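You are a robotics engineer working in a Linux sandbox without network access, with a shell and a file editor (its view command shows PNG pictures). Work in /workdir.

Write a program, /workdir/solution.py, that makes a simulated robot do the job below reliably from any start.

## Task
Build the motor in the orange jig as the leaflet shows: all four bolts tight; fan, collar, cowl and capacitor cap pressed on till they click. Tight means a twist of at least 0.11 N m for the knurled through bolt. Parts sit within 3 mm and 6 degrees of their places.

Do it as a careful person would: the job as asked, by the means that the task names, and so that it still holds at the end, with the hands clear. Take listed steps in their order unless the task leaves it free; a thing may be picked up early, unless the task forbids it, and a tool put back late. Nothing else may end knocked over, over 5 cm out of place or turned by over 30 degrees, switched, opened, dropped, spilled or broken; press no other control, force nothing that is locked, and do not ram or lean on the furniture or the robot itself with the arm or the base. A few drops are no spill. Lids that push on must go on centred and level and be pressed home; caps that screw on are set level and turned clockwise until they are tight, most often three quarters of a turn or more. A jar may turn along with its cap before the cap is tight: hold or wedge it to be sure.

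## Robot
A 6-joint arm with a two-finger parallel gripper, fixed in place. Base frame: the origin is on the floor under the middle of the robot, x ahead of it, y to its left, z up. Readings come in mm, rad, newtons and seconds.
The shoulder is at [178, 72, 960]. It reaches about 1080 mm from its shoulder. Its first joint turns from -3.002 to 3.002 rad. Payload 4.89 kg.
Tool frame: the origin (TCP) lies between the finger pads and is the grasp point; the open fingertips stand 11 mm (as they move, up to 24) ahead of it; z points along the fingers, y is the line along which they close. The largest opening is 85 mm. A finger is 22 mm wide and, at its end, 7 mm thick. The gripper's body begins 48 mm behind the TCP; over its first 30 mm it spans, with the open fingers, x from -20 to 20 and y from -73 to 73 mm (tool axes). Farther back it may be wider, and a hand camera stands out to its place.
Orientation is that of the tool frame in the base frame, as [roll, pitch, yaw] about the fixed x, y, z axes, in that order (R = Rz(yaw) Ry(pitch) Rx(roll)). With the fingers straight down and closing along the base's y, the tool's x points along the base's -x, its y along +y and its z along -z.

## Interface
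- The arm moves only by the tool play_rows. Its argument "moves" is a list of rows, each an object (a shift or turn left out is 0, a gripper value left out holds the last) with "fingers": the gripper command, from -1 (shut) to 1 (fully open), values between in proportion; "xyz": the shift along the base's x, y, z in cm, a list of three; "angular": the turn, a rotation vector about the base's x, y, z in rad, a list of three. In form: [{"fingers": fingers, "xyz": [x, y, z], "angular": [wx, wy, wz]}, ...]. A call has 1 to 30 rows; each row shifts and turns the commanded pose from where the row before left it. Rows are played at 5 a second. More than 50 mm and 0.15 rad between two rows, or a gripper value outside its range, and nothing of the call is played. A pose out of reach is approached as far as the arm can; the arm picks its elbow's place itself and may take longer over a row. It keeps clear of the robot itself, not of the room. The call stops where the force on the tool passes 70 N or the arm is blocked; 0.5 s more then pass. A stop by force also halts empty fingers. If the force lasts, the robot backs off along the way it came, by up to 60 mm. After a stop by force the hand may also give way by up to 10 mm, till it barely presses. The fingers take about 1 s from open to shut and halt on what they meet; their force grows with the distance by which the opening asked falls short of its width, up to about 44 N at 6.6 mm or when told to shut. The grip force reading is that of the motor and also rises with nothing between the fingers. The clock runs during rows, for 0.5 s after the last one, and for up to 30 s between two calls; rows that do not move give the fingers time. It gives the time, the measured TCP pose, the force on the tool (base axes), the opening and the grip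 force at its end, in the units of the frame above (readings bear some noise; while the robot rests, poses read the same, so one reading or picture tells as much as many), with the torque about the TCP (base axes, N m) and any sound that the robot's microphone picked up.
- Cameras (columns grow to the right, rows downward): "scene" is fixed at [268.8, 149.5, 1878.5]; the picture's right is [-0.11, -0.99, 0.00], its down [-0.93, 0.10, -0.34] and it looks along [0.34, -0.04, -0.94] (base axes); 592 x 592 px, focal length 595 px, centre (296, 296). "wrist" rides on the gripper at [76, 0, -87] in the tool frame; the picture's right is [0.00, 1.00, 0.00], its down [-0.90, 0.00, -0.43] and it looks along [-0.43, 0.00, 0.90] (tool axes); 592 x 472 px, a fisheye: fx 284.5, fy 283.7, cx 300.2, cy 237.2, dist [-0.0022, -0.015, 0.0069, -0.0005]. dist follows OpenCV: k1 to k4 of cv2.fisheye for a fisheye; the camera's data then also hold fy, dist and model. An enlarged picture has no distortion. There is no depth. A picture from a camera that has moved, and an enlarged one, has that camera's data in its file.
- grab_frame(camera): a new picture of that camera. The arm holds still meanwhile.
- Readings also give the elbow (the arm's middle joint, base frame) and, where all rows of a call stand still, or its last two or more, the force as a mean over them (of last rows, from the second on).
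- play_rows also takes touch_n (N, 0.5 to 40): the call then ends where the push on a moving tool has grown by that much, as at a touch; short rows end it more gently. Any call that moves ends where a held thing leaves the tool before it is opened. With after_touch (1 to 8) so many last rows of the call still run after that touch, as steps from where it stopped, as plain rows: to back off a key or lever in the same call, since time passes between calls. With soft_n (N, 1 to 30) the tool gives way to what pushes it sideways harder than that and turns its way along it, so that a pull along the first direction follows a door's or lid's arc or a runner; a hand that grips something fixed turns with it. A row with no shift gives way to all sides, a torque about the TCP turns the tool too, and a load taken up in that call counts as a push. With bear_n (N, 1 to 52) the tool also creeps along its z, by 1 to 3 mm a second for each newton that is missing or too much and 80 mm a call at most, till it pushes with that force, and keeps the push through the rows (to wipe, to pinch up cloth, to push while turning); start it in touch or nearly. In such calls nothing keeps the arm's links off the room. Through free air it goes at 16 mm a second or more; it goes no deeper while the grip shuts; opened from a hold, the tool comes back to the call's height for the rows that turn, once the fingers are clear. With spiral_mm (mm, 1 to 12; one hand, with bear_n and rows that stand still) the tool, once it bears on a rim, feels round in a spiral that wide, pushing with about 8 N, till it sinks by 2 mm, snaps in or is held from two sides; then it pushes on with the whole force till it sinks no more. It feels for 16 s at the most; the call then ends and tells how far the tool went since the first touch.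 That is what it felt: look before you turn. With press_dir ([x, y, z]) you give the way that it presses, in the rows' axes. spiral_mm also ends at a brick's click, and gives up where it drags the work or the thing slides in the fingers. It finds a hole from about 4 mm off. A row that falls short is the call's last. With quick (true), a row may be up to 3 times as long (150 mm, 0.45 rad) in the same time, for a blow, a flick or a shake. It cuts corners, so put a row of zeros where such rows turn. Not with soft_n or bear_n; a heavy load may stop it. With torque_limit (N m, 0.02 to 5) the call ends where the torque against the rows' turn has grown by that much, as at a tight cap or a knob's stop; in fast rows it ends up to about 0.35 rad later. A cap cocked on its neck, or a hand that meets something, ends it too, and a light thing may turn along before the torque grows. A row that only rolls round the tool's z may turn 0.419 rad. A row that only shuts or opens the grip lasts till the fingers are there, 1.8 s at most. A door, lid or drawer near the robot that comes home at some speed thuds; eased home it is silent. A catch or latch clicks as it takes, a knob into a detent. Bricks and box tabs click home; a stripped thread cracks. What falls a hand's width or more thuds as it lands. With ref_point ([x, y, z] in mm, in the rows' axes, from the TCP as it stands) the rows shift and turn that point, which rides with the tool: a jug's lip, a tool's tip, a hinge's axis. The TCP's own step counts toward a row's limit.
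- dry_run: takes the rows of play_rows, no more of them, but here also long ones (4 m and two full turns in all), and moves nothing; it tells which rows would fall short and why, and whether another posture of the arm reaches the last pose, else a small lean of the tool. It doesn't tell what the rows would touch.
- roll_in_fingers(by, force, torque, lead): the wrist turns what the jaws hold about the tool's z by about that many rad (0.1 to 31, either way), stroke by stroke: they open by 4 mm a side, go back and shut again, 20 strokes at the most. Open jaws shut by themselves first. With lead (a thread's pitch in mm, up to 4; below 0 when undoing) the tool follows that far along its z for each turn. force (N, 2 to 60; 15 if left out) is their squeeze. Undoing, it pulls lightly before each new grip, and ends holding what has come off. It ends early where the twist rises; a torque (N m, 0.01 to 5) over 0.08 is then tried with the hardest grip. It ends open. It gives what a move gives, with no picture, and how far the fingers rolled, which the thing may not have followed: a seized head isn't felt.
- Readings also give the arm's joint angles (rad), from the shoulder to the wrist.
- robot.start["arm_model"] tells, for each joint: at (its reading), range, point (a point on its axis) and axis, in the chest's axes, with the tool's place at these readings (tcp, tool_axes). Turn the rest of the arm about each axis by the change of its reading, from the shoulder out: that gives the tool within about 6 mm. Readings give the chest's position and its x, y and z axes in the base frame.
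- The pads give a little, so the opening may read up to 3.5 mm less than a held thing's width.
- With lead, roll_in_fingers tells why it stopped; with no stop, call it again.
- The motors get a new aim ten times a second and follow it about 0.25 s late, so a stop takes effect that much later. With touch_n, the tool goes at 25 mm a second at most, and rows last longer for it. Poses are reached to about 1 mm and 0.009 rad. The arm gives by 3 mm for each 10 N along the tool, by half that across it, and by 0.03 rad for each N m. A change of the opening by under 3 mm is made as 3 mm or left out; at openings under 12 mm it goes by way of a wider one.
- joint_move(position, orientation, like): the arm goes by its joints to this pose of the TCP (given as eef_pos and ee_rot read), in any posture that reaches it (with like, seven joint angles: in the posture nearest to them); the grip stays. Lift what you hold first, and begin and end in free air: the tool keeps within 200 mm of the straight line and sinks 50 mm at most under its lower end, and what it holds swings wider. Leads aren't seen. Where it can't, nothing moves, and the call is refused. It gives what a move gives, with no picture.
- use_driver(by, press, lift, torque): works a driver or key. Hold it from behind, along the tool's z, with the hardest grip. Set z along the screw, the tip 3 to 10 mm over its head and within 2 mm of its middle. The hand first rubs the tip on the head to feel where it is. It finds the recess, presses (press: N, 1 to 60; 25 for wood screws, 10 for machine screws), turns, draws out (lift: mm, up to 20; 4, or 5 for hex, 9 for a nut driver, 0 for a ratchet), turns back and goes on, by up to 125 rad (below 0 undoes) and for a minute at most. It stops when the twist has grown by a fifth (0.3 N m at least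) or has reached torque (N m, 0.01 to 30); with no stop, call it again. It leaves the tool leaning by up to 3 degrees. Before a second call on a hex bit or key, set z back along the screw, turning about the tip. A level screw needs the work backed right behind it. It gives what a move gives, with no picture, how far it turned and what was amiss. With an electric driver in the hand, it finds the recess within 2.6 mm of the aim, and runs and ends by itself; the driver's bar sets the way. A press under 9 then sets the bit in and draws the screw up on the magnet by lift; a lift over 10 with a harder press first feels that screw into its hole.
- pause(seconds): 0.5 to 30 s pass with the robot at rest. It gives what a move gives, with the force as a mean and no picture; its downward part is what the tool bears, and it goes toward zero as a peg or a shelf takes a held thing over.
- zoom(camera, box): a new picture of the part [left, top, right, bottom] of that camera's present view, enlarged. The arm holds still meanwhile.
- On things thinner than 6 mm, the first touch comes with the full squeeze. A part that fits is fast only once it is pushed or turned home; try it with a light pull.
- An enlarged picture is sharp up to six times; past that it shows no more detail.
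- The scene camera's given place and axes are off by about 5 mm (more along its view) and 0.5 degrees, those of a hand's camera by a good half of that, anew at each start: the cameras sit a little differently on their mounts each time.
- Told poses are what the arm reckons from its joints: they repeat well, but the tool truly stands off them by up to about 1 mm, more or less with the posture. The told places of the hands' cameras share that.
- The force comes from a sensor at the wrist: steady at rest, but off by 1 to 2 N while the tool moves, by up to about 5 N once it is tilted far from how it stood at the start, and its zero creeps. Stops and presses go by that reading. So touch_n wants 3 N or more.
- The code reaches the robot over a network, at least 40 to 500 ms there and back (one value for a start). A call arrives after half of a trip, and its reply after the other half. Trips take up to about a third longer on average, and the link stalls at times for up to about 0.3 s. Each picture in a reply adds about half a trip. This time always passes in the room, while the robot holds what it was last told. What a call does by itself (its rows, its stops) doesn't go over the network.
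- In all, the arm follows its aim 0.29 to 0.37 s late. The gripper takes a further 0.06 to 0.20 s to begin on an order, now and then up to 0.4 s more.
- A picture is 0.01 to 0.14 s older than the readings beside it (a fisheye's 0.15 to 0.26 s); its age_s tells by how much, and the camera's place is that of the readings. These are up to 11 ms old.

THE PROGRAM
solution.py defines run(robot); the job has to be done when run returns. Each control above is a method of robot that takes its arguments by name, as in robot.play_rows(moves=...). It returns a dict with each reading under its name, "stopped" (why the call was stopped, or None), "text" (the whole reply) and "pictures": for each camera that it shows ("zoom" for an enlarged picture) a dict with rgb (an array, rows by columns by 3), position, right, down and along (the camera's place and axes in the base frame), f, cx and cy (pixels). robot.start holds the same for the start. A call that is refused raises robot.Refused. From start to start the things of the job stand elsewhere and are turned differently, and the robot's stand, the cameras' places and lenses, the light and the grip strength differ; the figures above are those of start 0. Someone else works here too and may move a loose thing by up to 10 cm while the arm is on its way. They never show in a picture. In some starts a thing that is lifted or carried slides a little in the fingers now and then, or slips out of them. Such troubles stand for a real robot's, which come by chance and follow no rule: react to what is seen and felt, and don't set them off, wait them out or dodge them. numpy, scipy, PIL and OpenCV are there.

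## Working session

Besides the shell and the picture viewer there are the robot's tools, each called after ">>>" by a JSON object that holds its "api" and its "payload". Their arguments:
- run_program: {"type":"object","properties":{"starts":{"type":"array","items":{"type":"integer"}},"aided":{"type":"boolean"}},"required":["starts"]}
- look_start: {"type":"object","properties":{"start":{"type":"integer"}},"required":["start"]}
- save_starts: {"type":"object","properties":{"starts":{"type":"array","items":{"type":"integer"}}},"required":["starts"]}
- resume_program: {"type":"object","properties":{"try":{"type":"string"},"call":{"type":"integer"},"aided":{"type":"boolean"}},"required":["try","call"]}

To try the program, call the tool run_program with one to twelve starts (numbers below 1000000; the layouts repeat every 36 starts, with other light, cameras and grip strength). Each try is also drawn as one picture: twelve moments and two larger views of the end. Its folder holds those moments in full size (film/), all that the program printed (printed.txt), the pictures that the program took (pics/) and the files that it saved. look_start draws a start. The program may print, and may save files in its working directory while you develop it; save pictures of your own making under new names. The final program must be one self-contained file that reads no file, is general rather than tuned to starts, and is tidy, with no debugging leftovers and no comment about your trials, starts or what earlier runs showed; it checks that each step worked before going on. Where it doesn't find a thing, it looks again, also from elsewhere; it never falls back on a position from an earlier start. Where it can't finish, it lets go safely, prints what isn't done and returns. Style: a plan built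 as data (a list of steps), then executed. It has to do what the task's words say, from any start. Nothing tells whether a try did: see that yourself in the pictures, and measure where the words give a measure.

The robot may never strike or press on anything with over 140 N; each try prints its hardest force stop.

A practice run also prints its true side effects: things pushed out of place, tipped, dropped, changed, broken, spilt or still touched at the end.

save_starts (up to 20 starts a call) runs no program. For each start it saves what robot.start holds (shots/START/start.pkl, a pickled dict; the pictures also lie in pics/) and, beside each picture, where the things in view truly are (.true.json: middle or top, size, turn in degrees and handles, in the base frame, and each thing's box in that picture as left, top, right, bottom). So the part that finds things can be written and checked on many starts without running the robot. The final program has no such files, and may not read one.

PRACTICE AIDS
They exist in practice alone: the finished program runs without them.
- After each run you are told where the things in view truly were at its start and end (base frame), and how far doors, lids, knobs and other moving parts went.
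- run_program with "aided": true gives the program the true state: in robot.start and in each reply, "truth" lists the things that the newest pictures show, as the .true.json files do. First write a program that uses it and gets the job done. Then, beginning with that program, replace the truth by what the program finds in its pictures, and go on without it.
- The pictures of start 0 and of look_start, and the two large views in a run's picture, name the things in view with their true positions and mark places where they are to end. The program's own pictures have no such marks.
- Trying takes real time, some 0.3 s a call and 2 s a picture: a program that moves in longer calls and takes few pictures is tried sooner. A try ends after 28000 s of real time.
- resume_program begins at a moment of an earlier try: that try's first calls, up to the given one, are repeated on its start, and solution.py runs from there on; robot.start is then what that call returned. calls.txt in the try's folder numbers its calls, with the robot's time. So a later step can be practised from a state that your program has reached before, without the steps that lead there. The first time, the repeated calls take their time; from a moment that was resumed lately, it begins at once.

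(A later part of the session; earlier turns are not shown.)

View /tmp/a.png

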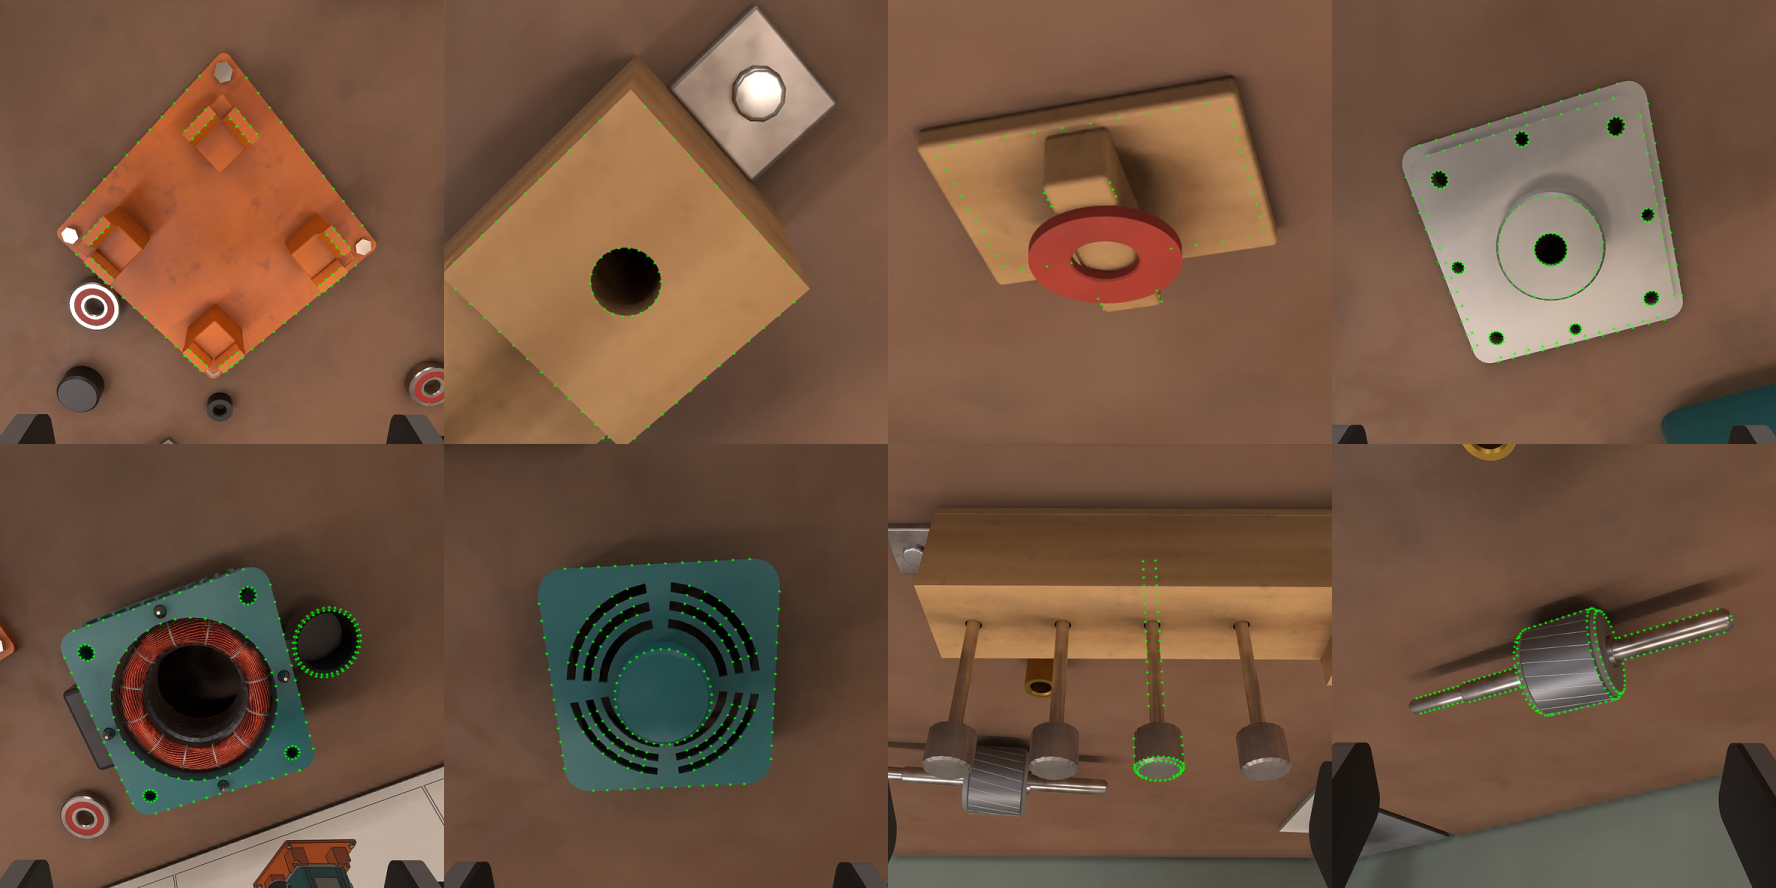

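```bash
cd /workdir; ls; wc -l src/*.py
```

```text
__pycache__
ba0.py
ba1.py
colstat.py
data
dev.py
geo.py
geo0.pkl
geo1.pkl
grip.pkl
he0.npy
lib0.py
mont.py
obs0.pkl
pics
runs
s2.py
s3.py
s4.py
scan.py
shots
solution.py
src
start0
t1.py
  212 src/a_arm.py
  167 src/b_shapes.py
  178 src/c_vision.py
  557 total
```

```bash
cd /workdir; cat src/a_arm.py
```

```text
import cv2
import numpy as np
from scipy.optimize import least_squares
from scipy.spatial.transform import Rotation

# ---------------------------------------------------------------- poses
# Lengths are in mm and angles in rad. A pose is a 4 x 4 matrix in the base frame.

UP = np.array([0.0, 0.0, 1.0])
FINGERS_DOWN = np.diag([-1.0, 1.0, -1.0])


class Trouble(Exception):
    """A step did not work out."""


def unit(v):
    return v / np.maximum(np.linalg.norm(v, axis=-1, keepdims=True), 1e-9)


def wrap(angle, period=2 * np.pi):
    return (angle + period / 2) % period - period / 2


def level(angle):
    """The horizontal unit vector with this bearing."""
    return np.array([np.cos(angle), np.sin(angle), 0.0])


def turn(vector):
    return Rotation.from_rotvec(vector).as_matrix()


def turn_vector(matrix):
    return Rotation.from_matrix(matrix).as_rotvec()


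def pose(place=(0, 0, 0), axes=np.eye(3)):
    result = np.eye(4)
    result[:3, :3], result[:3, 3] = axes, place
    return result


def upright(place, yaw=0.0):
    return pose(place, turn(yaw * UP))


def shifted(start, by):
    return pose(start[:3, 3] + by, start[:3, :3])


def apply(frame, points):
    return np.asarray(points, float) @ frame[:3, :3].T + frame[:3, 3]


def inverse(frame):
    return pose(-frame[:3, :3].T @ frame[:3, 3], frame[:3, :3].T)


def yaw_and_lean(axes):
    """Splits a turn into one about the vertical and the lean (a rotation vector) before it."""
    yaw = np.arctan2(axes[1, 0] - axes[0, 1], axes[0, 0] + axes[1, 1])
    return yaw, turn_vector(turn(-yaw * UP) @ axes)


def yaw_of(frame):
    return yaw_and_lean(frame[:3, :3])[0]


def lean_of(frame):
    return np.arccos(np.clip(frame[2, 2], -1, 1))


def hand_axes(heading, tilt=0.0):
    """Fingers down with the camera looking along the heading; a tilt swings the fingers that way."""
    return turn(heading * UP) @ turn([0, -tilt, 0]) @ FINGERS_DOWN


def heading_of(tool):
    return yaw_and_lean(tool[:3, :3] @ FINGERS_DOWN)[0]


# ---------------------------------------------------------------- the arm

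WRIST_BACK, WRIST_LINK, WRIST_ASIDE, ARM_REACH = 242.0, 100.0, 127.0, 805.0
MAX_ROLL = 2.85
FULL_OPENING = 85.0


def tip_ahead(opening):
    """How far the fingertips stand ahead of the TCP."""
    return np.interp(opening, [0, 12, 25, 42, 53, 64, 75, 85], [24, 24.2, 23.9, 22.3, 20.4, 17.8, 14.6, 11])


class Arm:
    """The robot's controls, with the newest readings."""

    def __init__(self, robot):
        self.robot = robot
        self.shoulder = np.array(robot.start["arm_model"]["point"][0]) + robot.start["chest position"]
        self.heard = ""
        self.note(robot.start)

    def note(self, reply):
        self.reply = reply
        self.tool = pose(reply["eef_pos"], Rotation.from_euler("xyz", reply["ee_rot"]).as_matrix())
        self.force = np.array(reply["wrist_force"], float)
        self.opening = reply["width"]
        self.heard += " ".join(str(value) for key, value in reply.items() if "sound" in key or "hear" in key)
        return reply

    @property
    def place(self):
        return self.tool[:3, 3]

    def play(self, rows, **options):
        """Plays the rows; returns why they were stopped, or None."""
        for first in range(0, len(rows), 30):
            reply = self.note(self.robot.play_rows(moves=rows[first:first + 30], **options))
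            if reply["stopped"]:
                return reply["stopped"]
        return None

    def rest(self, seconds=0.5):
        self.note(self.robot.pause(seconds=seconds))

    def set_opening(self, opening):
        self.play([{"fingers": float(np.clip(2 * opening / FULL_OPENING - 1, -1, 1))}])

    def wrist(self, tool):
        """The two wrist joints' centres and the axis of the arm's plane for a tool pose."""
        outer = tool[:3, 3] - WRIST_BACK * tool[:3, 2]
        x, y, _ = outer - self.shoulder
        bearing = np.arctan2(y, x) - np.arcsin(min(WRIST_ASIDE / np.hypot(x, y), 1))
        aside = level(bearing + np.pi / 2)
        return outer, outer - WRIST_LINK * unit(np.cross(tool[:3, 2], aside)), aside

    def roll(self, tool):
        """The last joint's angle for a tool pose."""
        outer, inner, aside = self.wrist(tool)
        ahead = unit(outer - inner)
        return np.arctan2(ahead @ tool[:3, 1], -ahead @ tool[:3, 0])

    def reaches(self, tool):
        _, inner, aside = self.wrist(tool)
        stretch = np.linalg.norm(inner - WRIST_ASIDE * aside - self.shoulder)
        return 200 < stretch < ARM_REACH and abs(self.roll(tool)) < MAX_ROLL

    def way(self, goal, count, start=None):
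        """Poses from the start to the goal, turning the way round that the last joint allows."""
        start = self.tool if start is None else start
        (h0, lean0), (h1, lean1) = (yaw_and_lean(t[:3, :3] @ FINGERS_DOWN) for t in (start, goal))
        b0, b1 = (np.arctan2(t[1, 3], t[0, 3]) for t in (start, goal))
        swing = self.roll(start) - self.roll(goal) + b1 - b0
        swing += wrap(h1 - h0 - swing)
        return [pose(start[:3, 3] * (1 - s) + goal[:3, 3] * s,
                     turn((h0 + s * swing) * UP) @ turn(lean0 * (1 - s) + lean1 * s) @ FINGERS_DOWN)
                for s in np.linspace(0, 1, count + 1)]

    def rows_through(self, poses, step=45.0, swing=0.14):
        """Rows that lead from the present pose through these poses, evenly paced."""
        poses = [self.tool] + list(poses)
        spins = [turn_vector(b[:3, :3] @ a[:3, :3].T) for a, b in zip(poses, poses[1:])]
        shifts = [b[:3, 3] - a[:3, 3] for a, b in zip(poses, poses[1:])]
        costs = [max(np.linalg.norm(d) / step, np.linalg.norm(w) / swing, 1e-6) for d, w in zip(shifts, spins)]
        marks = np.r_[0, np.cumsum(costs)]
        rows, last = [], self.tool
        for mark in np.linspace(0, marks[-1], int(np.ceil(marks[-1])) + 1)[1:]:
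            k = min(np.searchsorted(marks, mark, "right") - 1, len(costs) - 1)
            s = (mark - marks[k]) / costs[k]
            here = pose(poses[k][:3, 3] + s * shifts[k], turn(s * spins[k]) @ poses[k][:3, :3])
            rows.append(row(here[:3, 3] - last[:3, 3], turn_vector(here[:3, :3] @ last[:3, :3].T)))
            last = here
        return rows

    def follow(self, poses, step=45.0, swing=0.14, opening=None):
        """Moves through free air and comes to rest."""
        rows = self.rows_through(poses, step, swing) + [row()]
        if opening is not None:
            rows[0]["fingers"] = float(np.clip(2 * opening / FULL_OPENING - 1, -1, 1))
        stopped = self.play(rows)
        if stopped:
            raise Trouble("the arm was stopped on its way: " + stopped)

    def move(self, goal, **pace):
        self.follow(self.way(goal, 12)[1:], **pace)

    def trim(self, goal, within=0.22):
        """Closes the last millimetre across the tool with the wrist joints, whose steps are the finest."""
        for _ in range(4):
            miss = (goal[:3, 3] - self.place) * [1, 1, 0]
            if np.linalg.norm(miss) < within:
                return
            if np.linalg.norm(miss) > 1.6:
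                self.play([row(miss), row()])
                continue
            lever = self.place - self.wrist(self.tool)[1]
            spin = np.cross(miss, UP) / -lever[2]
            self.play([row(np.cross(spin, lever), spin), row()])

    def feel(self, by, force=4.0, step=3.0, **options):
        """Shifts the tool in a straight line; returns whether a touch ended that early."""
        count = max(1, int(np.ceil(np.linalg.norm(by) / step)))
        return self.play([row(np.asarray(by) / count)] * count, touch_n=force, **options) is not None

    def shift(self, by, step=20.0):
        count = max(1, int(np.ceil(np.linalg.norm(by) / step)))
        return self.play([row(np.asarray(by) / count)] * count)


def row(shift=(0, 0, 0), spin=(0, 0, 0)):
    return {"xyz": [float(v) / 10 for v in shift], "angular": [float(v) for v in spin]}
```

```bash
cd /workdir; cat src/b_shapes.py; cat src/c_vision.py
```

```text
from a_arm import *  # dev

# ---------------------------------------------------------------- the things' shapes
# Each has its origin under the middle of its foot, with z along its axis.


def ring(z, radius, centre=(0, 0), arc=(0, 2 * np.pi)):
    """Points and directions along a circular edge."""
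    count = int(np.clip((arc[1] - arc[0]) * radius / 1.5, 5, 36 * (arc[1] - arc[0]) / (2 * np.pi) + 1))
    a = arc[0] + (np.arange(count) + 0.5) / count * (arc[1] - arc[0])
    return np.stack([centre[0] + radius * np.cos(a), centre[1] + radius * np.sin(a), z + 0 * a,
                     -np.sin(a), np.cos(a), 0 * a], 1)


def line(start, end, count=10):
    start, end = np.array(start, float), np.array(end, float)
    return np.c_[np.linspace(start, end, count), np.tile(unit(end - start), (count, 1))]


def fourfold(*edges):
    edges = np.vstack(edges)
    return np.vstack([np.c_[edges[:, :3] @ r.T, edges[:, 3:] @ r.T]
                      for r in (turn(k * np.pi / 2 * UP) for k in range(4))])


def square(z, half, straight):
    return fourfold(line((half, -straight, z), (half, straight, z), 12))


def block(z0, z1, half_x, half_y, centre=(0, 0), corner=0.0):
    return [*centre, half_x, half_y, corner, z0, z1]


def drum(z0, z1, radius, centre=(0, 0)):
    return block(z0, z1, radius, radius, centre, radius)


def distance_to(solids, points):
    """Signed distance from points to the nearest of these blocks and drums."""
    nearest = np.full(points.shape[:-1], np.inf)
    x, y, z = points[..., 0], points[..., 1], points[..., 2]
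    for cx, cy, half_x, half_y, corner, z0, z1 in solids:
        dx, dy = np.abs(x - cx) - half_x + corner, np.abs(y - cy) - half_y + corner
        side = np.hypot(np.maximum(dx, 0), np.maximum(dy, 0)) + np.minimum(np.maximum(dx, dy), 0) - corner
        high = np.maximum(z0 - z, z - z1)
        nearest = np.minimum(nearest, np.hypot(np.maximum(side, 0), np.maximum(high, 0))
                             + np.minimum(np.maximum(side, high), 0))
    return nearest


class Shape:
    """edges: what a camera sees of it; flanks (radius, z0, z1): round sides seen in outline;
    solids: the room it takes; colours (radius from, to, colour): rings round its axis at the height `face`;
    period: the turn after which it looks the same (0 if it is round)."""

    def __init__(self, edges, solids, face, colours, flanks=(), period=0.0):
        self.edges, self.solids, self.flanks = np.vstack(edges), np.array(solids, float), flanks
        self.face, self.colours, self.period = face, colours, period
        self.height = self.solids[:, 6].max()
        self.radius = max(np.hypot(abs(s[0]) + s[2] - s[4], abs(s[1]) + s[3] - s[4]) + s[4] for s in self.solids)

    def outline(self, eye):
        """The edges that are seen from this point of the shape's own frame."""
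        edges = [self.edges]
        for radius, z0, z1 in self.flanks:
            spread = np.arccos(min(radius / max(np.hypot(eye[0], eye[1]), 1e-6), 1))
            if np.hypot(eye[0], eye[1]) > 0.2 * abs(eye[2] - z1) and spread > 0.5:
                for side in (-spread, spread):
                    foot = radius * level(np.arctan2(eye[1], eye[0]) + side)
                    edges.append(line(foot + z0 * UP, foot + z1 * UP, int(np.clip((z1 - z0) / 2.5, 4, 16))))
        edges = np.vstack(edges)
        return edges[~hidden(self.solids, edges[:, :3], eye)]

    def hull(self):
        """Points on its surface."""
        points = []
        for cx, cy, half_x, half_y, corner, z0, z1 in self.solids:
            a = np.arange(8) * np.pi / 4 + np.pi / 8
            x = cx + np.sign(np.cos(a)) * (half_x - corner) + corner * np.cos(a)
            y = cy + np.sign(np.sin(a)) * (half_y - corner) + corner * np.sin(a)
            rim = np.c_[x, y]
            rim = np.vstack([rim, (rim + np.roll(rim, 1, 0)) / 2]) if half_x > 25 else rim
            points += [np.c_[rim, np.full(len(rim), z)] for z in np.linspace(z0, z1, int((z1 - z0) / 25) + 2)]
        return np.vstack(points)


def hidden(solids, points, eye):
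    """Whether the solids stand between each point and the eye."""
    rays, length = unit(eye - points), np.linalg.norm(eye - points, axis=-1)
    gone, blocked = np.full(len(points), 1.2), np.zeros(len(points), bool)
    for _ in range(14):
        room = distance_to(solids, points + gone[:, None] * rays)
        blocked |= (room < -0.15) & (gone < length)
        gone += np.maximum(room, 0) + 1.5
    return blocked


QUARTER = np.pi / 2
BOLT_HOLES = [(33, 33), (-33, 33), (-33, -33), (33, -33)]
CUP = (63.0, 0.0)
RACK_SLOTS = [(54.0 + 32 * k, 0.0) for k in range(4)]

SHAPES = {
    "jig": Shape(
        [square(6, 64, 48), fourfold(*(line((x, s * 28, 41), (x, s * 40, 41), 4) for x in (45.5, 50) for s in (-1, 1)))],
        [block(0, 6, 64, 64, corner=4)]
        + [solid for i in (-1, 1) for j in (-1, 1) for solid in (
            block(0, 34, 12, 12, (38 * i, 38 * j)), drum(0, 10, 5, (58 * i, 58 * j)),
            block(0, 41, 3.8, 8, (46.2 * i, 34 * j)), block(0, 41, 8, 3.8, (34 * i, 46.2 * j)))],
        6, [(30, 60, "orange"), (85, 100, "not orange")], period=QUARTER),
    "rack": Shape(
        [ring(52, 5.4), square(52, 20, 17), line((25, -20, 40), (160, -20, 40), 20), line((25, 20, 40), (160, 20, 40), 20)],
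        [block(0, 52, 20, 20), block(0, 40, 94, 20, (74, 0)), block(0, 6, 114, 10, (74, 0))],
        52, [(0, 4, "dark"), (7, 18, "wood")], period=2 * np.pi),
    "stand": Shape(
        [line((-16, y, z), (16, y, z)) for y, z in ((-23, 3), (23, 3))]
        + [line((x, -20, 3), (x, 20, 3)) for x in (-18, 18)]
        + [line((s * 13.5, y, 14), (s * 17, y, 14), 3) for y in (-5, 5) for s in (-1, 1)],
        [block(0, 3, 18, 23), block(0, 14, 18, 5)], 3, [(13, 18, "wood")], period=np.pi),
    "front shield": Shape(
        [square(8, 42, 34), fourfold(ring(8, 2.8, (33, 33))), ring(18, 20), ring(18, 16.8), ring(13, 7)],
        [block(0, 8, 42, 42, corner=6), drum(0, 13, 20)] + [drum(0, 14, 2, 38 * level(k * QUARTER)[:2]) for k in range(4)],
        10, [(22, 39, "pale"), (0, 4, "not pale")], period=QUARTER),
    "rear shield": Shape(
        [square(3.2, 46, 37), square(8, 42, 34), fourfold(ring(8, 3, (33, 33)), ring(8, 2.4, (38, 0))),
         ring(20, 5.95), ring(20, 19)],
        [block(0, 3.2, 46, 46, corner=7), block(0, 8, 42, 42, corner=6), drum(0, 20, 20)],
        18, [(9, 36, "pale"), (0, 4, "dark")], period=QUARTER),
    "stator": Shape(
        [square(68, 42, 34), fourfold(ring(68, 3, (33, 33))), ring(68, 34), ring(34, 15.5, CUP), ring(34, 14.3, CUP)],
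        [block(0, 68, 42, 42, corner=6), drum(0, 34, 15.5, CUP), block(0, 53, 7, 22, (-49, 0))]
        + [drum(0, 74, 2, 38 * level(k * QUARTER)[:2]) for k in range(4)],
        68, [(35, 41, "teal"), (0, 26, "not teal")], period=2 * np.pi),
    "cowl": Shape(
        [square(37.5, 45.5, 34), ring(56.5, 18),
         fourfold(*(ring(37.5, r, arc=(0.22, QUARTER - 0.22)) for r in (29.5, 32.8, 36, 39.3)))],
        [block(0, 37.5, 45.5, 45.5, corner=10), drum(0, 57.5, 18)],
        40, [(0, 16, "teal"), (39, 44, "teal")], period=QUARTER),
    "fan": Shape(
        [ring(21.8, 4.1), ring(21.8, 10.05), ring(1.8, 34.05)], [drum(0, 1.8, 34), drum(0, 21.8, 10)],
        4, [(14, 31, "pale"), (40, 46, "not pale")]),
    "rotor": Shape(
        [ring(53, 20.3), ring(85, 20.3), ring(87.5, 18.5), ring(50.5, 18.5), line((-1, 0, 0), (1, 0, 0), 2)],
        [drum(0, 126, 4.8), drum(53, 85, 20.3), drum(50.5, 87.5, 18.5), drum(0, 157, 3.9)],
        25, [(0, 13, "grey"), (30, 36, "not grey")], [(4.8, 4, 45), (20.3, 55, 83), (4.8, 90, 124), (3.9, 128, 153)]),
    "bearing": Shape(
        [ring(9, r) for r in (5.9, 7.62, 11.76, 14.2)], [drum(0, 9, 15)],
        9, [(8.4, 11, "red"), (12.6, 14.2, "not red"), (0, 6.6, "not red")]),
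    "washer": Shape(
        [ring(2, 5.3), ring(2, 12)], [drum(0, 2, 12)], 2, [(6.1, 7.4, "red"), (8, 11, "red"), (14, 17, "not red")]),
    "sleeve": Shape(
        [ring(19, 5.9), ring(19, 8.02), ring(0, 8)], [drum(0, 19, 8)],
        19, [(6, 7.8, "brass"), (0, 4, "dark"), (14, 18, "not brass")], [(8, 2, 17)]),
    "collar": Shape(
        [ring(9, 4.92), ring(9, 8.52), ring(8.2, 4.1), ring(0, 8.5)], [drum(0, 9, 8.5)],
        9, [(5, 7.8, "black"), (0, 3.5, "dark"), (12, 16, "not grey")], [(8.5, 1.5, 7.5)]),
    "cap": Shape(
        [ring(14.3, 12), ring(12.8, 13.5), ring(0, 13.5)], [drum(0, 12.8, 13.5), drum(0, 14.3, 12)],
        14.3, [(0, 11, "black"), (16, 20, "not grey")], [(13.5, 2, 11)]),
    "capacitor": Shape(
        [ring(55, 9.2), ring(53.5, 10.6), ring(48, 12.5), ring(42, 12.5), ring(34, 12.5)],
        [drum(0, 48, 12.5), drum(0, 53.5, 10.6), drum(0, 55, 9.2)],
        55, [(0, 8, "black"), (19, 23, "not grey")], [(12.5, 4, 46)]),
    "bolt": Shape(
        [ring(93.2, 6.6), ring(92.2, 7.4)], [drum(0, 81, 2.4), drum(80.3, 92.2, 7.4), drum(80.3, 93.2, 6.6)],
        93.2, [(0, 5.5, "grey")], [(2.4, 3, 70), (7.4, 82, 91)]),
}
from b_shapes import *  # dev

# ---------------------------------------------------------------- pictures


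def ramp(value, low, high):
    return np.clip((value - low) / (high - low), 0, 1)


def sample(image, pixels):
    """The image's values between pixels; zero outside it."""
    flat = pixels.reshape(-1, 2).astype(np.float32)
    grid = np.pad(flat, ((0, -len(flat) % 512), (0, 0))).reshape(-1, 512, 2)
    values = cv2.remap(image, grid, None, cv2.INTER_LINEAR).reshape(grid.size // 2, -1)[:len(flat)]
    return values.reshape(pixels.shape[:-1] + image.shape[2:])


class View:
    """A pinhole picture. `fix` corrects the told camera pose; `screens` are (pose, solids) in the way."""

    def __init__(self, picture, fix=np.eye(4), screens=()):
        u, _, vt = np.linalg.svd(np.array([picture["right"], picture["down"], picture["along"]]).T)
        self.told = pose(picture["position"], u @ vt)
        self.camera = self.told @ fix
        self.screens = list(screens)
        self.f, self.centre = picture["f"], np.array([picture["cx"], picture["cy"]]) - 0.5
        self.rgb = picture["rgb"]
        self.tones = np.sqrt(self.rgb.astype(np.float32) / 255 + 0.02)
        self.smooth = cv2.GaussianBlur(self.tones, (0, 0), 0.8)
        self.cache = {}

    @property
    def eye(self):
        return self.camera[:3, 3]

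    def pixels(self, points):
        seen = (points - self.eye) @ self.camera[:3, :3]
        return seen[..., :2] / np.maximum(seen[..., 2:], 1.0) * self.f + self.centre

    def on_level(self, pixels, z):
        rays = np.concatenate([(pixels - self.centre) / self.f, np.ones(pixels.shape[:-1] + (1,))], -1)
        rays = rays @ self.camera[:3, :3].T
        return self.eye + rays * ((z - self.eye[2]) / np.minimum(rays[..., 2], -0.05))[..., None]

    def grain(self, point):
        """The size of a pixel at this point."""
        return max((point - self.eye) @ self.camera[:3, 2], 1.0) / self.f

    def shows(self, points, border=3):
        pixels = self.pixels(points)
        seen = ((pixels > border) & (pixels < np.array(self.rgb.shape[1::-1]) - 1 - border)).all(-1)
        for frame, solids in self.screens:
            local = inverse(frame)
            seen &= ~hidden(solids, apply(local, points), apply(local, self.eye))
        return seen

    def directions(self, blur):
        """Per pixel, the doubled direction of the edge there, of length up to 1."""
        if blur not in self.cache:
            image = cv2.GaussianBlur(self.tones, (0, 0), blur)
            gx, gy = (cv2.Sobel(image, cv2.CV_32F, *d) * (blur + 0.5) / 8 for d in ((1, 0), (0, 1)))
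            xx, yy, xy = (gx * gx).sum(2), (gy * gy).sum(2), (gx * gy).sum(2)
            power = xx + yy + 1e-9
            weight = 1 / (power + 0.035 * np.sqrt(power))
            self.cache[blur] = np.dstack([(xx - yy) * weight, 2 * xy * weight])
        return self.cache[blur]

    def colour(self, name):
        """How far each pixel has this colour, judged against the brown of the table."""
        if "grey" not in self.cache:
            log = np.log(self.rgb.astype(np.float32) + 8)
            tone = np.dstack([log.mean(2), log[..., 0] - log[..., 1], log[..., 1] - log[..., 2]])
            some = tone[::6, ::6].reshape(-1, 3)
            brown = some[(some[:, 1] > 0.1) & (some[:, 1] < 0.48) & (some[:, 2] > 0.08) & (some[:, 2] < 0.42)]
            light, red, yellow = np.moveaxis(tone - np.median(brown if len(brown) > 100 else some, 0), 2, 0)
            teal = ramp(red, -0.36, -0.5)
            grey = ramp(red, -0.08, -0.16) * ramp(yellow, 0.04, -0.04) * (1 - teal)
            dark = ramp(light, -0.25, -0.65)
            self.cache.update(
                grey=grey, teal=teal, dark=dark, pale=grey * ramp(light, 0.0, 0.2),
                black=np.maximum(grey * ramp(light, 0.3, 0.05), ramp(light, -0.5, -0.8)),
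                red=ramp(red, 0.15, 0.35) * ramp(yellow, 0.16, 0.04),
                orange=ramp(red, 0.1, 0.22) * ramp(yellow, 0.06, 0.16),
                wood=ramp(yellow, 0.04, 0.1) * ramp(red, 0.16, 0.08) * ramp(light, -0.1, 0.1),
                brass=ramp(yellow, 0.08, 0.25) * ramp(red, 0.3, 0.18))
        return 1 - self.cache[name[4:]] if name.startswith("not ") else self.cache[name]

    def edges_of(self, shape, at):
        """The shape's edge points that this picture shows, with their directions (base frame)."""
        edges = shape.outline(apply(inverse(at), self.eye))
        points, along = apply(at, edges[:, :3]), edges[:, 3:] @ at[:3, :3].T
        seen = self.shows(points)
        return points[seen], along[seen], seen.mean() if len(seen) else 0.0

    def across(self, points, along):
        step = unit(self.pixels(points + 0.05 * along) - self.pixels(points))
        return np.stack([step[..., 1], -step[..., 0]], -1)

    def match(self, points, along, shifts, blur):
        """How well these edges agree with the picture, for each shift."""
        nx, ny = self.across(points, along).T
        found = sample(self.directions(blur), self.pixels(points + shifts[:, None]))
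        return (found[..., 0] * (nx * nx - ny * ny) + found[..., 1] * 2 * nx * ny).mean(1)

    def nearest_edges(self, points, along, reach):
        """Where the picture has an edge within so many pixels across each point, and whether it is a clear one."""
        start, normal = self.pixels(points), self.across(points, along)
        steps = np.arange(-reach - 1, reach + 1.01, 0.5)
        profile = sample(self.smooth, start[:, None] + steps[:, None] * normal[:, None])
        slope, steps = np.linalg.norm(profile[:, 2:] - profile[:, :-2], axis=-1), steps[1:-1]
        peak = (slope[:, 1:-1] >= slope[:, :-2]) & (slope[:, 1:-1] >= slope[:, 2:])
        best = (peak * np.sqrt(slope[:, 1:-1]) * np.exp(-(steps[1:-1] / reach) ** 2)).argmax(1) + 1
        k = np.arange(len(best))
        before, top, after = slope[k, best - 1], slope[k, best], slope[k, best + 1]
        offset = steps[best] + np.clip(0.25 * (before - after) / np.minimum(before - 2 * top + after, -1e-6), -0.5, 0.5)
        return start + offset[:, None] * normal, normal, peak[k, best - 1] & (top > 0.008)


def grid(span, step, axes=np.eye(3)[:2]):
    """Shifts along these axes, up to the span on each."""
    marks = [np.arange(-np.ceil(s / step), np.ceil(s / step) + 1) * step for s in np.broadcast_to(span, len(axes))]
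    return np.stack(np.meshgrid(*marks), -1).reshape(-1, len(axes)) @ axes


def search(view, shape, guesses, span, axes=np.eye(3)[:2]):
    """The best of these poses, shifted by up to the span so that the shape's edges match the picture."""
    grain = view.grain(apply(guesses[0], [0, 0, shape.height / 2]))
    blur = float(np.clip(np.round(np.max(span) / grain / 5) / 2, 1, 4))
    best, result = -1.0, guesses[0]
    for guess in guesses:
        points, along, _ = view.edges_of(shape, guess)
        if len(points) > 8:
            shifts = grid(span, 1.2 * blur * grain, axes)
            scores = view.match(points, along, shifts, blur)
            if scores.max() > best:
                best, result = scores.max(), shifted(guess, shifts[scores.argmax()])
    return search(view, shape, [result], 3 * blur * grain / 2, axes) if blur > 1.5 else result


def nudged(start, change, pivot):
    """The pose shifted by change[:3] and turned by change[3:] about the pivot."""
    spin = turn(change[3:])
    return pose(pivot + change[:3] + spin @ (start[:3, 3] - pivot), spin @ start[:3, :3])


LYING = (5, 5, 0.5, 0.002, 0.002, 0.2)


def fit(views, shape, start, spread=LYING, reaches=(4, 3, 2)):
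    """Draws the shape's edges onto those in the pictures. `spread` tells how far the start may be off (shifts
    and turns, base axes). Returns the pose and the share of the edges that were found where they should be."""
    spread, change = np.array(spread, float), np.zeros(6)
    middle = np.array([0, 0, shape.edges[:, 2].mean()])
    pivot, at, share = apply(start, middle), start, 0.0
    for reach in reaches:
        found, count, shown = [], 0, 0.0
        for view in views:
            points, along, part = view.edges_of(shape, at)
            if len(points) > 8:
                pixels, normal, clear = view.nearest_edges(points, along, reach)
                found.append((view, apply(inverse(at), points[clear]), pixels[clear], normal[clear]))
                count, shown = count + len(points), max(shown, part)
        if sum(len(item[1]) for item in found) < 8:
            return start, 0.0

        def misses(change):
            trial = nudged(start, change, pivot)
            return np.concatenate([((v.pixels(apply(trial, p)) - u) * n).sum(1) for v, p, u, n in found])

        for _ in range(4):
            miss = misses(change)
            slopes = np.stack([(misses(change + step) - miss) / step.sum() for step in np.diag([1e-2] * 3 + [1e-4] * 3)], 1)
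            weight = 120 * len(found) / len(miss) / (1 + (miss / (0.2 * reach)) ** 2)
            change = change - np.linalg.solve(slopes.T @ (weight[:, None] * slopes) + np.diag(spread ** -2),
                                              slopes.T @ (weight * miss) + change / spread ** 2)
        at = nudged(start, change, pivot)
        share = (np.abs(misses(change)) < 0.8).sum() / count * min(1.0, shown / 0.6)
    return at, share
```

```bash
cd /workdir; cat solution.py; cat dev.py; cat t1.py; cat mont.py
```

```text
import sys,os,pickle; sys.path.insert(0,'/workdir/src')
from a_arm import *
CAM=pose([76,0,-87.5],np.array([[0,1,0],[-0.9029,0,-0.43],[-0.43,0,0.9029]]).T)
def run(robot):
    a=Arm(robot); log=[]; s=os.getcwd().split('start')[-1]
    th=robot.start['truth']; b=np.array([t['centre'] for t in th if 'bolt' in t['name']]); d=b[0]-b[-1]; ang=round((np.arctan2(d[1],d[0])-np.pi/2)/(np.pi/4))*np.pi/4
    J=upright([*b[0][:2],740],ang)@upright([-90,216,0])
    def shot(P,rad,tag):
        v=apply(inverse(a.tool@CAM),P); r=np.hypot(v[0],v[1]); u=np.array([300.2,237.2])+284*np.arctan2(r,v[2])*v[:2]/max(r,1e-9); h=max(284*np.arctan(rad/np.linalg.norm(v)),45)
        z=dict(robot.zoom(camera='wrist',box=[int(max(u[0]-h,0)),int(max(u[1]-h,0)),int(min(u[0]+h,592)),int(min(u[1]+h,472))])['pictures']['zoom']); z.update(tool=a.tool,tag=tag,P=P,w=a.opening,q=a.reply['joint angles']); log.append(z)
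    def aim(P,dist,heading,off=0.3):
        for tilt in np.arange(0,0.8,0.1):
            R=hand_axes(heading,tilt); c=P-dist*(np.sin(off+tilt)*level(heading)-np.cos(off+tilt)*UP); T=pose(c-R@CAM[:3,3],R)
            if a.reaches(T): return T
    first=True
    for x,y in [(-90,-400),(130,-400),(130,-135),(-90,-135),(-90,135),(130,135),(130,400),(-90,400)]:
        P=apply(J,[x,y,0]); T=aim(P,400,ang,0.2)
        if T is None: T=aim(P,400,np.arctan2(P[1],P[0]),0.2)
        a.move(T); shot(P,215,'survey')
    for k,(h,off,tilt) in enumerate([(0,.3,0),(1.5,.3,0),(-1.5,.3,0),(0,.3,0.45),(0,.3,-.45),(0,-0.05,0),(1.0,0.3,0.4)]):
        P=apply(J,[0,0,20]); R=hand_axes(ang+h,tilt); c=P-260*(np.sin(off+tilt)*level(ang+h)-np.cos(off+tilt)*UP)
        a.move(pose(c-R@CAM[:3,3],R)); shot(P,100,'calib')
    for t in sorted(th,key=lambda t:-apply(inverse(J),t['centre'])[1]):
        if 'bolt' in t['name'] and np.linalg.norm(np.array(t['centre'])-b[1])>1: continue
        P=np.array([*t['centre'][:2],min(t['foot_top_z'][1],840)]); T=aim(P,240,np.arctan2(P[1],P[0]),0.35)
        if T is None: continue
        T[2,3]=max(T[2,3],880); a.move(T); shot(P,max(t['size'])*0.62+15 if 'bolt' not in t['name'] else 75,t['name'])
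    pickle.dump(dict(log=log,truth=th,J=J,start={k:v for k,v in robot.start.items() if k!='truth'}),open(f'/workdir/data/s{s}.pkl','wb'))
import sys,pickle,glob,time; sys.path.insert(0,'/workdir/src'); sys.path.insert(0,'/workdir')
from c_vision import *
from mont import mont
np.set_printoptions(suppress=True,precision=2,linewidth=200)
NAMES={'ball bearing':'bearing','red fibre washer':'washer','brass spacer sleeve':'sleeve','black fan collar':'collar','white run capacitor':'capacitor','white cooling fan':'fan','front end shield':'front shield','rear end shield':'rear shield','teal fan cowl':'cowl','motor rotor':'rotor','teal motor stator':'stator','knurled through bolt':'bolt','black capacitor cap':'cap'}
def true_pose(t):
    n=NAMES[t['name']]; y=np.radians(t['yaw']); c=np.array(t['centre'],float)
    if n=='rotor': return None
    T=upright([c[0],c[1],t['foot_top_z'][0]],y)
    return T@pose([-11.5,0,0]) if n=='stator' else T
def draw(view,shape,at,im=None,col=(0,255,0)):
    if im is None: im=view.rgb[:,:,::-1].copy()
    p,a,_=view.edges_of(shape,at)
    for u in view.pixels(p): cv2.circle(im,(int(u[0]*16),int(u[1]*16)),16,col,-1,cv2.LINE_AA,4)
    return im
from dev import *
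L=pickle.load(open('geo0.pkl','rb'))+pickle.load(open('geo1.pkl','rb')); he=np.load('he0.npy'); fix=pose(he[:3],turn(he[3:])); Z=741.15
ry=np.radians(-98)
G={'jig':('jig',(620.4,68.9,0),0),'rackhole':('rack',(710.4,-92.9,0),-90),'washer':('stand',(521.9,-301,0),15),'front':('front shield',(555.4,237.8,0),-122.6),'rear':('rear shield',(556.2,499,0),-27.3),'stator':('stator',(740.4,210.3,0),79.8),'cowl':('cowl',(712,500,0),-25),'fan':('fan',(556.5,-173.2,0),0),'bear':('bearing',(599.6,-10.8,0),0),'sleeve':('sleeve',(782.8,-227,0),0),'collar':('collar',(702.5,-6,0),0),'cap':('cap',(630.7,-61.3,0),0),'capa':('capacitor',(635.3,-346,0),0),'bolts':('bolt',(710.4,-179,4),0),'rotor':('rotor',None,0)}
ims=[]
for tag,(n,c,y) in G.items():
    T=upright(np.array(c)+[0,0,Z],np.radians(y)) if c else pose(np.array([881.3,-272.8,Z+20.3])-78.7*level(ry),turn(ry*UP)@turn([0,np.pi/2,0]))
    V=[View(z,fix) for z in L if z['tag']==tag]; sh=SHAPES[n]; out=[]
    for v in V:
        t0=time.time(); g=search(v,sh,[shifted(T,[2,-1.5,0])],4); at,q=fit([v],sh,g,(5,5,1,.002,.002,.2)); out.append('%s %.2f'%(at[:3,3]-T[:3,3],q))
    at,q=fit(V,sh,T,(5,5,1,.01,.01,.2)); print(n,'%.2fs'%(time.time()-t0),at[:3,3]-T[:3,3],round(q,2),' '.join(out[:5]))
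    if n in('jig','rack','stand','rear shield','bolt','rotor','stator','cowl'): ims.append(draw(V[4] if len(V)>4 and n in('bolt','stand','rotor') else V[1],sh,at))
mont(ims,'/tmp/a.png',4,0.75)
import sys, cv2, numpy as np
def mont(files,out,cols=2,scale=1.0,label=True):
    ims=[cv2.imread(f) if isinstance(f,str) else f for f in files]
    ims=[cv2.resize(i,None,fx=scale,fy=scale,interpolation=cv2.INTER_AREA if scale<1 else cv2.INTER_CUBIC) for i in ims]
    h=max(i.shape[0] for i in ims);w=max(i.shape[1] for i in ims)
    rows=(len(ims)+cols-1)//cols
    M=np.zeros((rows*h,cols*w,3),np.uint8)
    for k,i in enumerate(ims):
        M[k//cols*h:k//cols*h+i.shape[0],k%cols*w:k%cols*w+i.shape[1]]=i
        if label and isinstance(files[k],str): cv2.putText(M,files[k][-22:],(k%cols*w+3,k//cols*h+12),0,0.4,(0,255,255),1)
    cv2.imwrite(out,M)
if __name__=='__main__':
    mont(sys.argv[4:],sys.argv[1],int(sys.argv[2]),float(sys.argv[3]))
```

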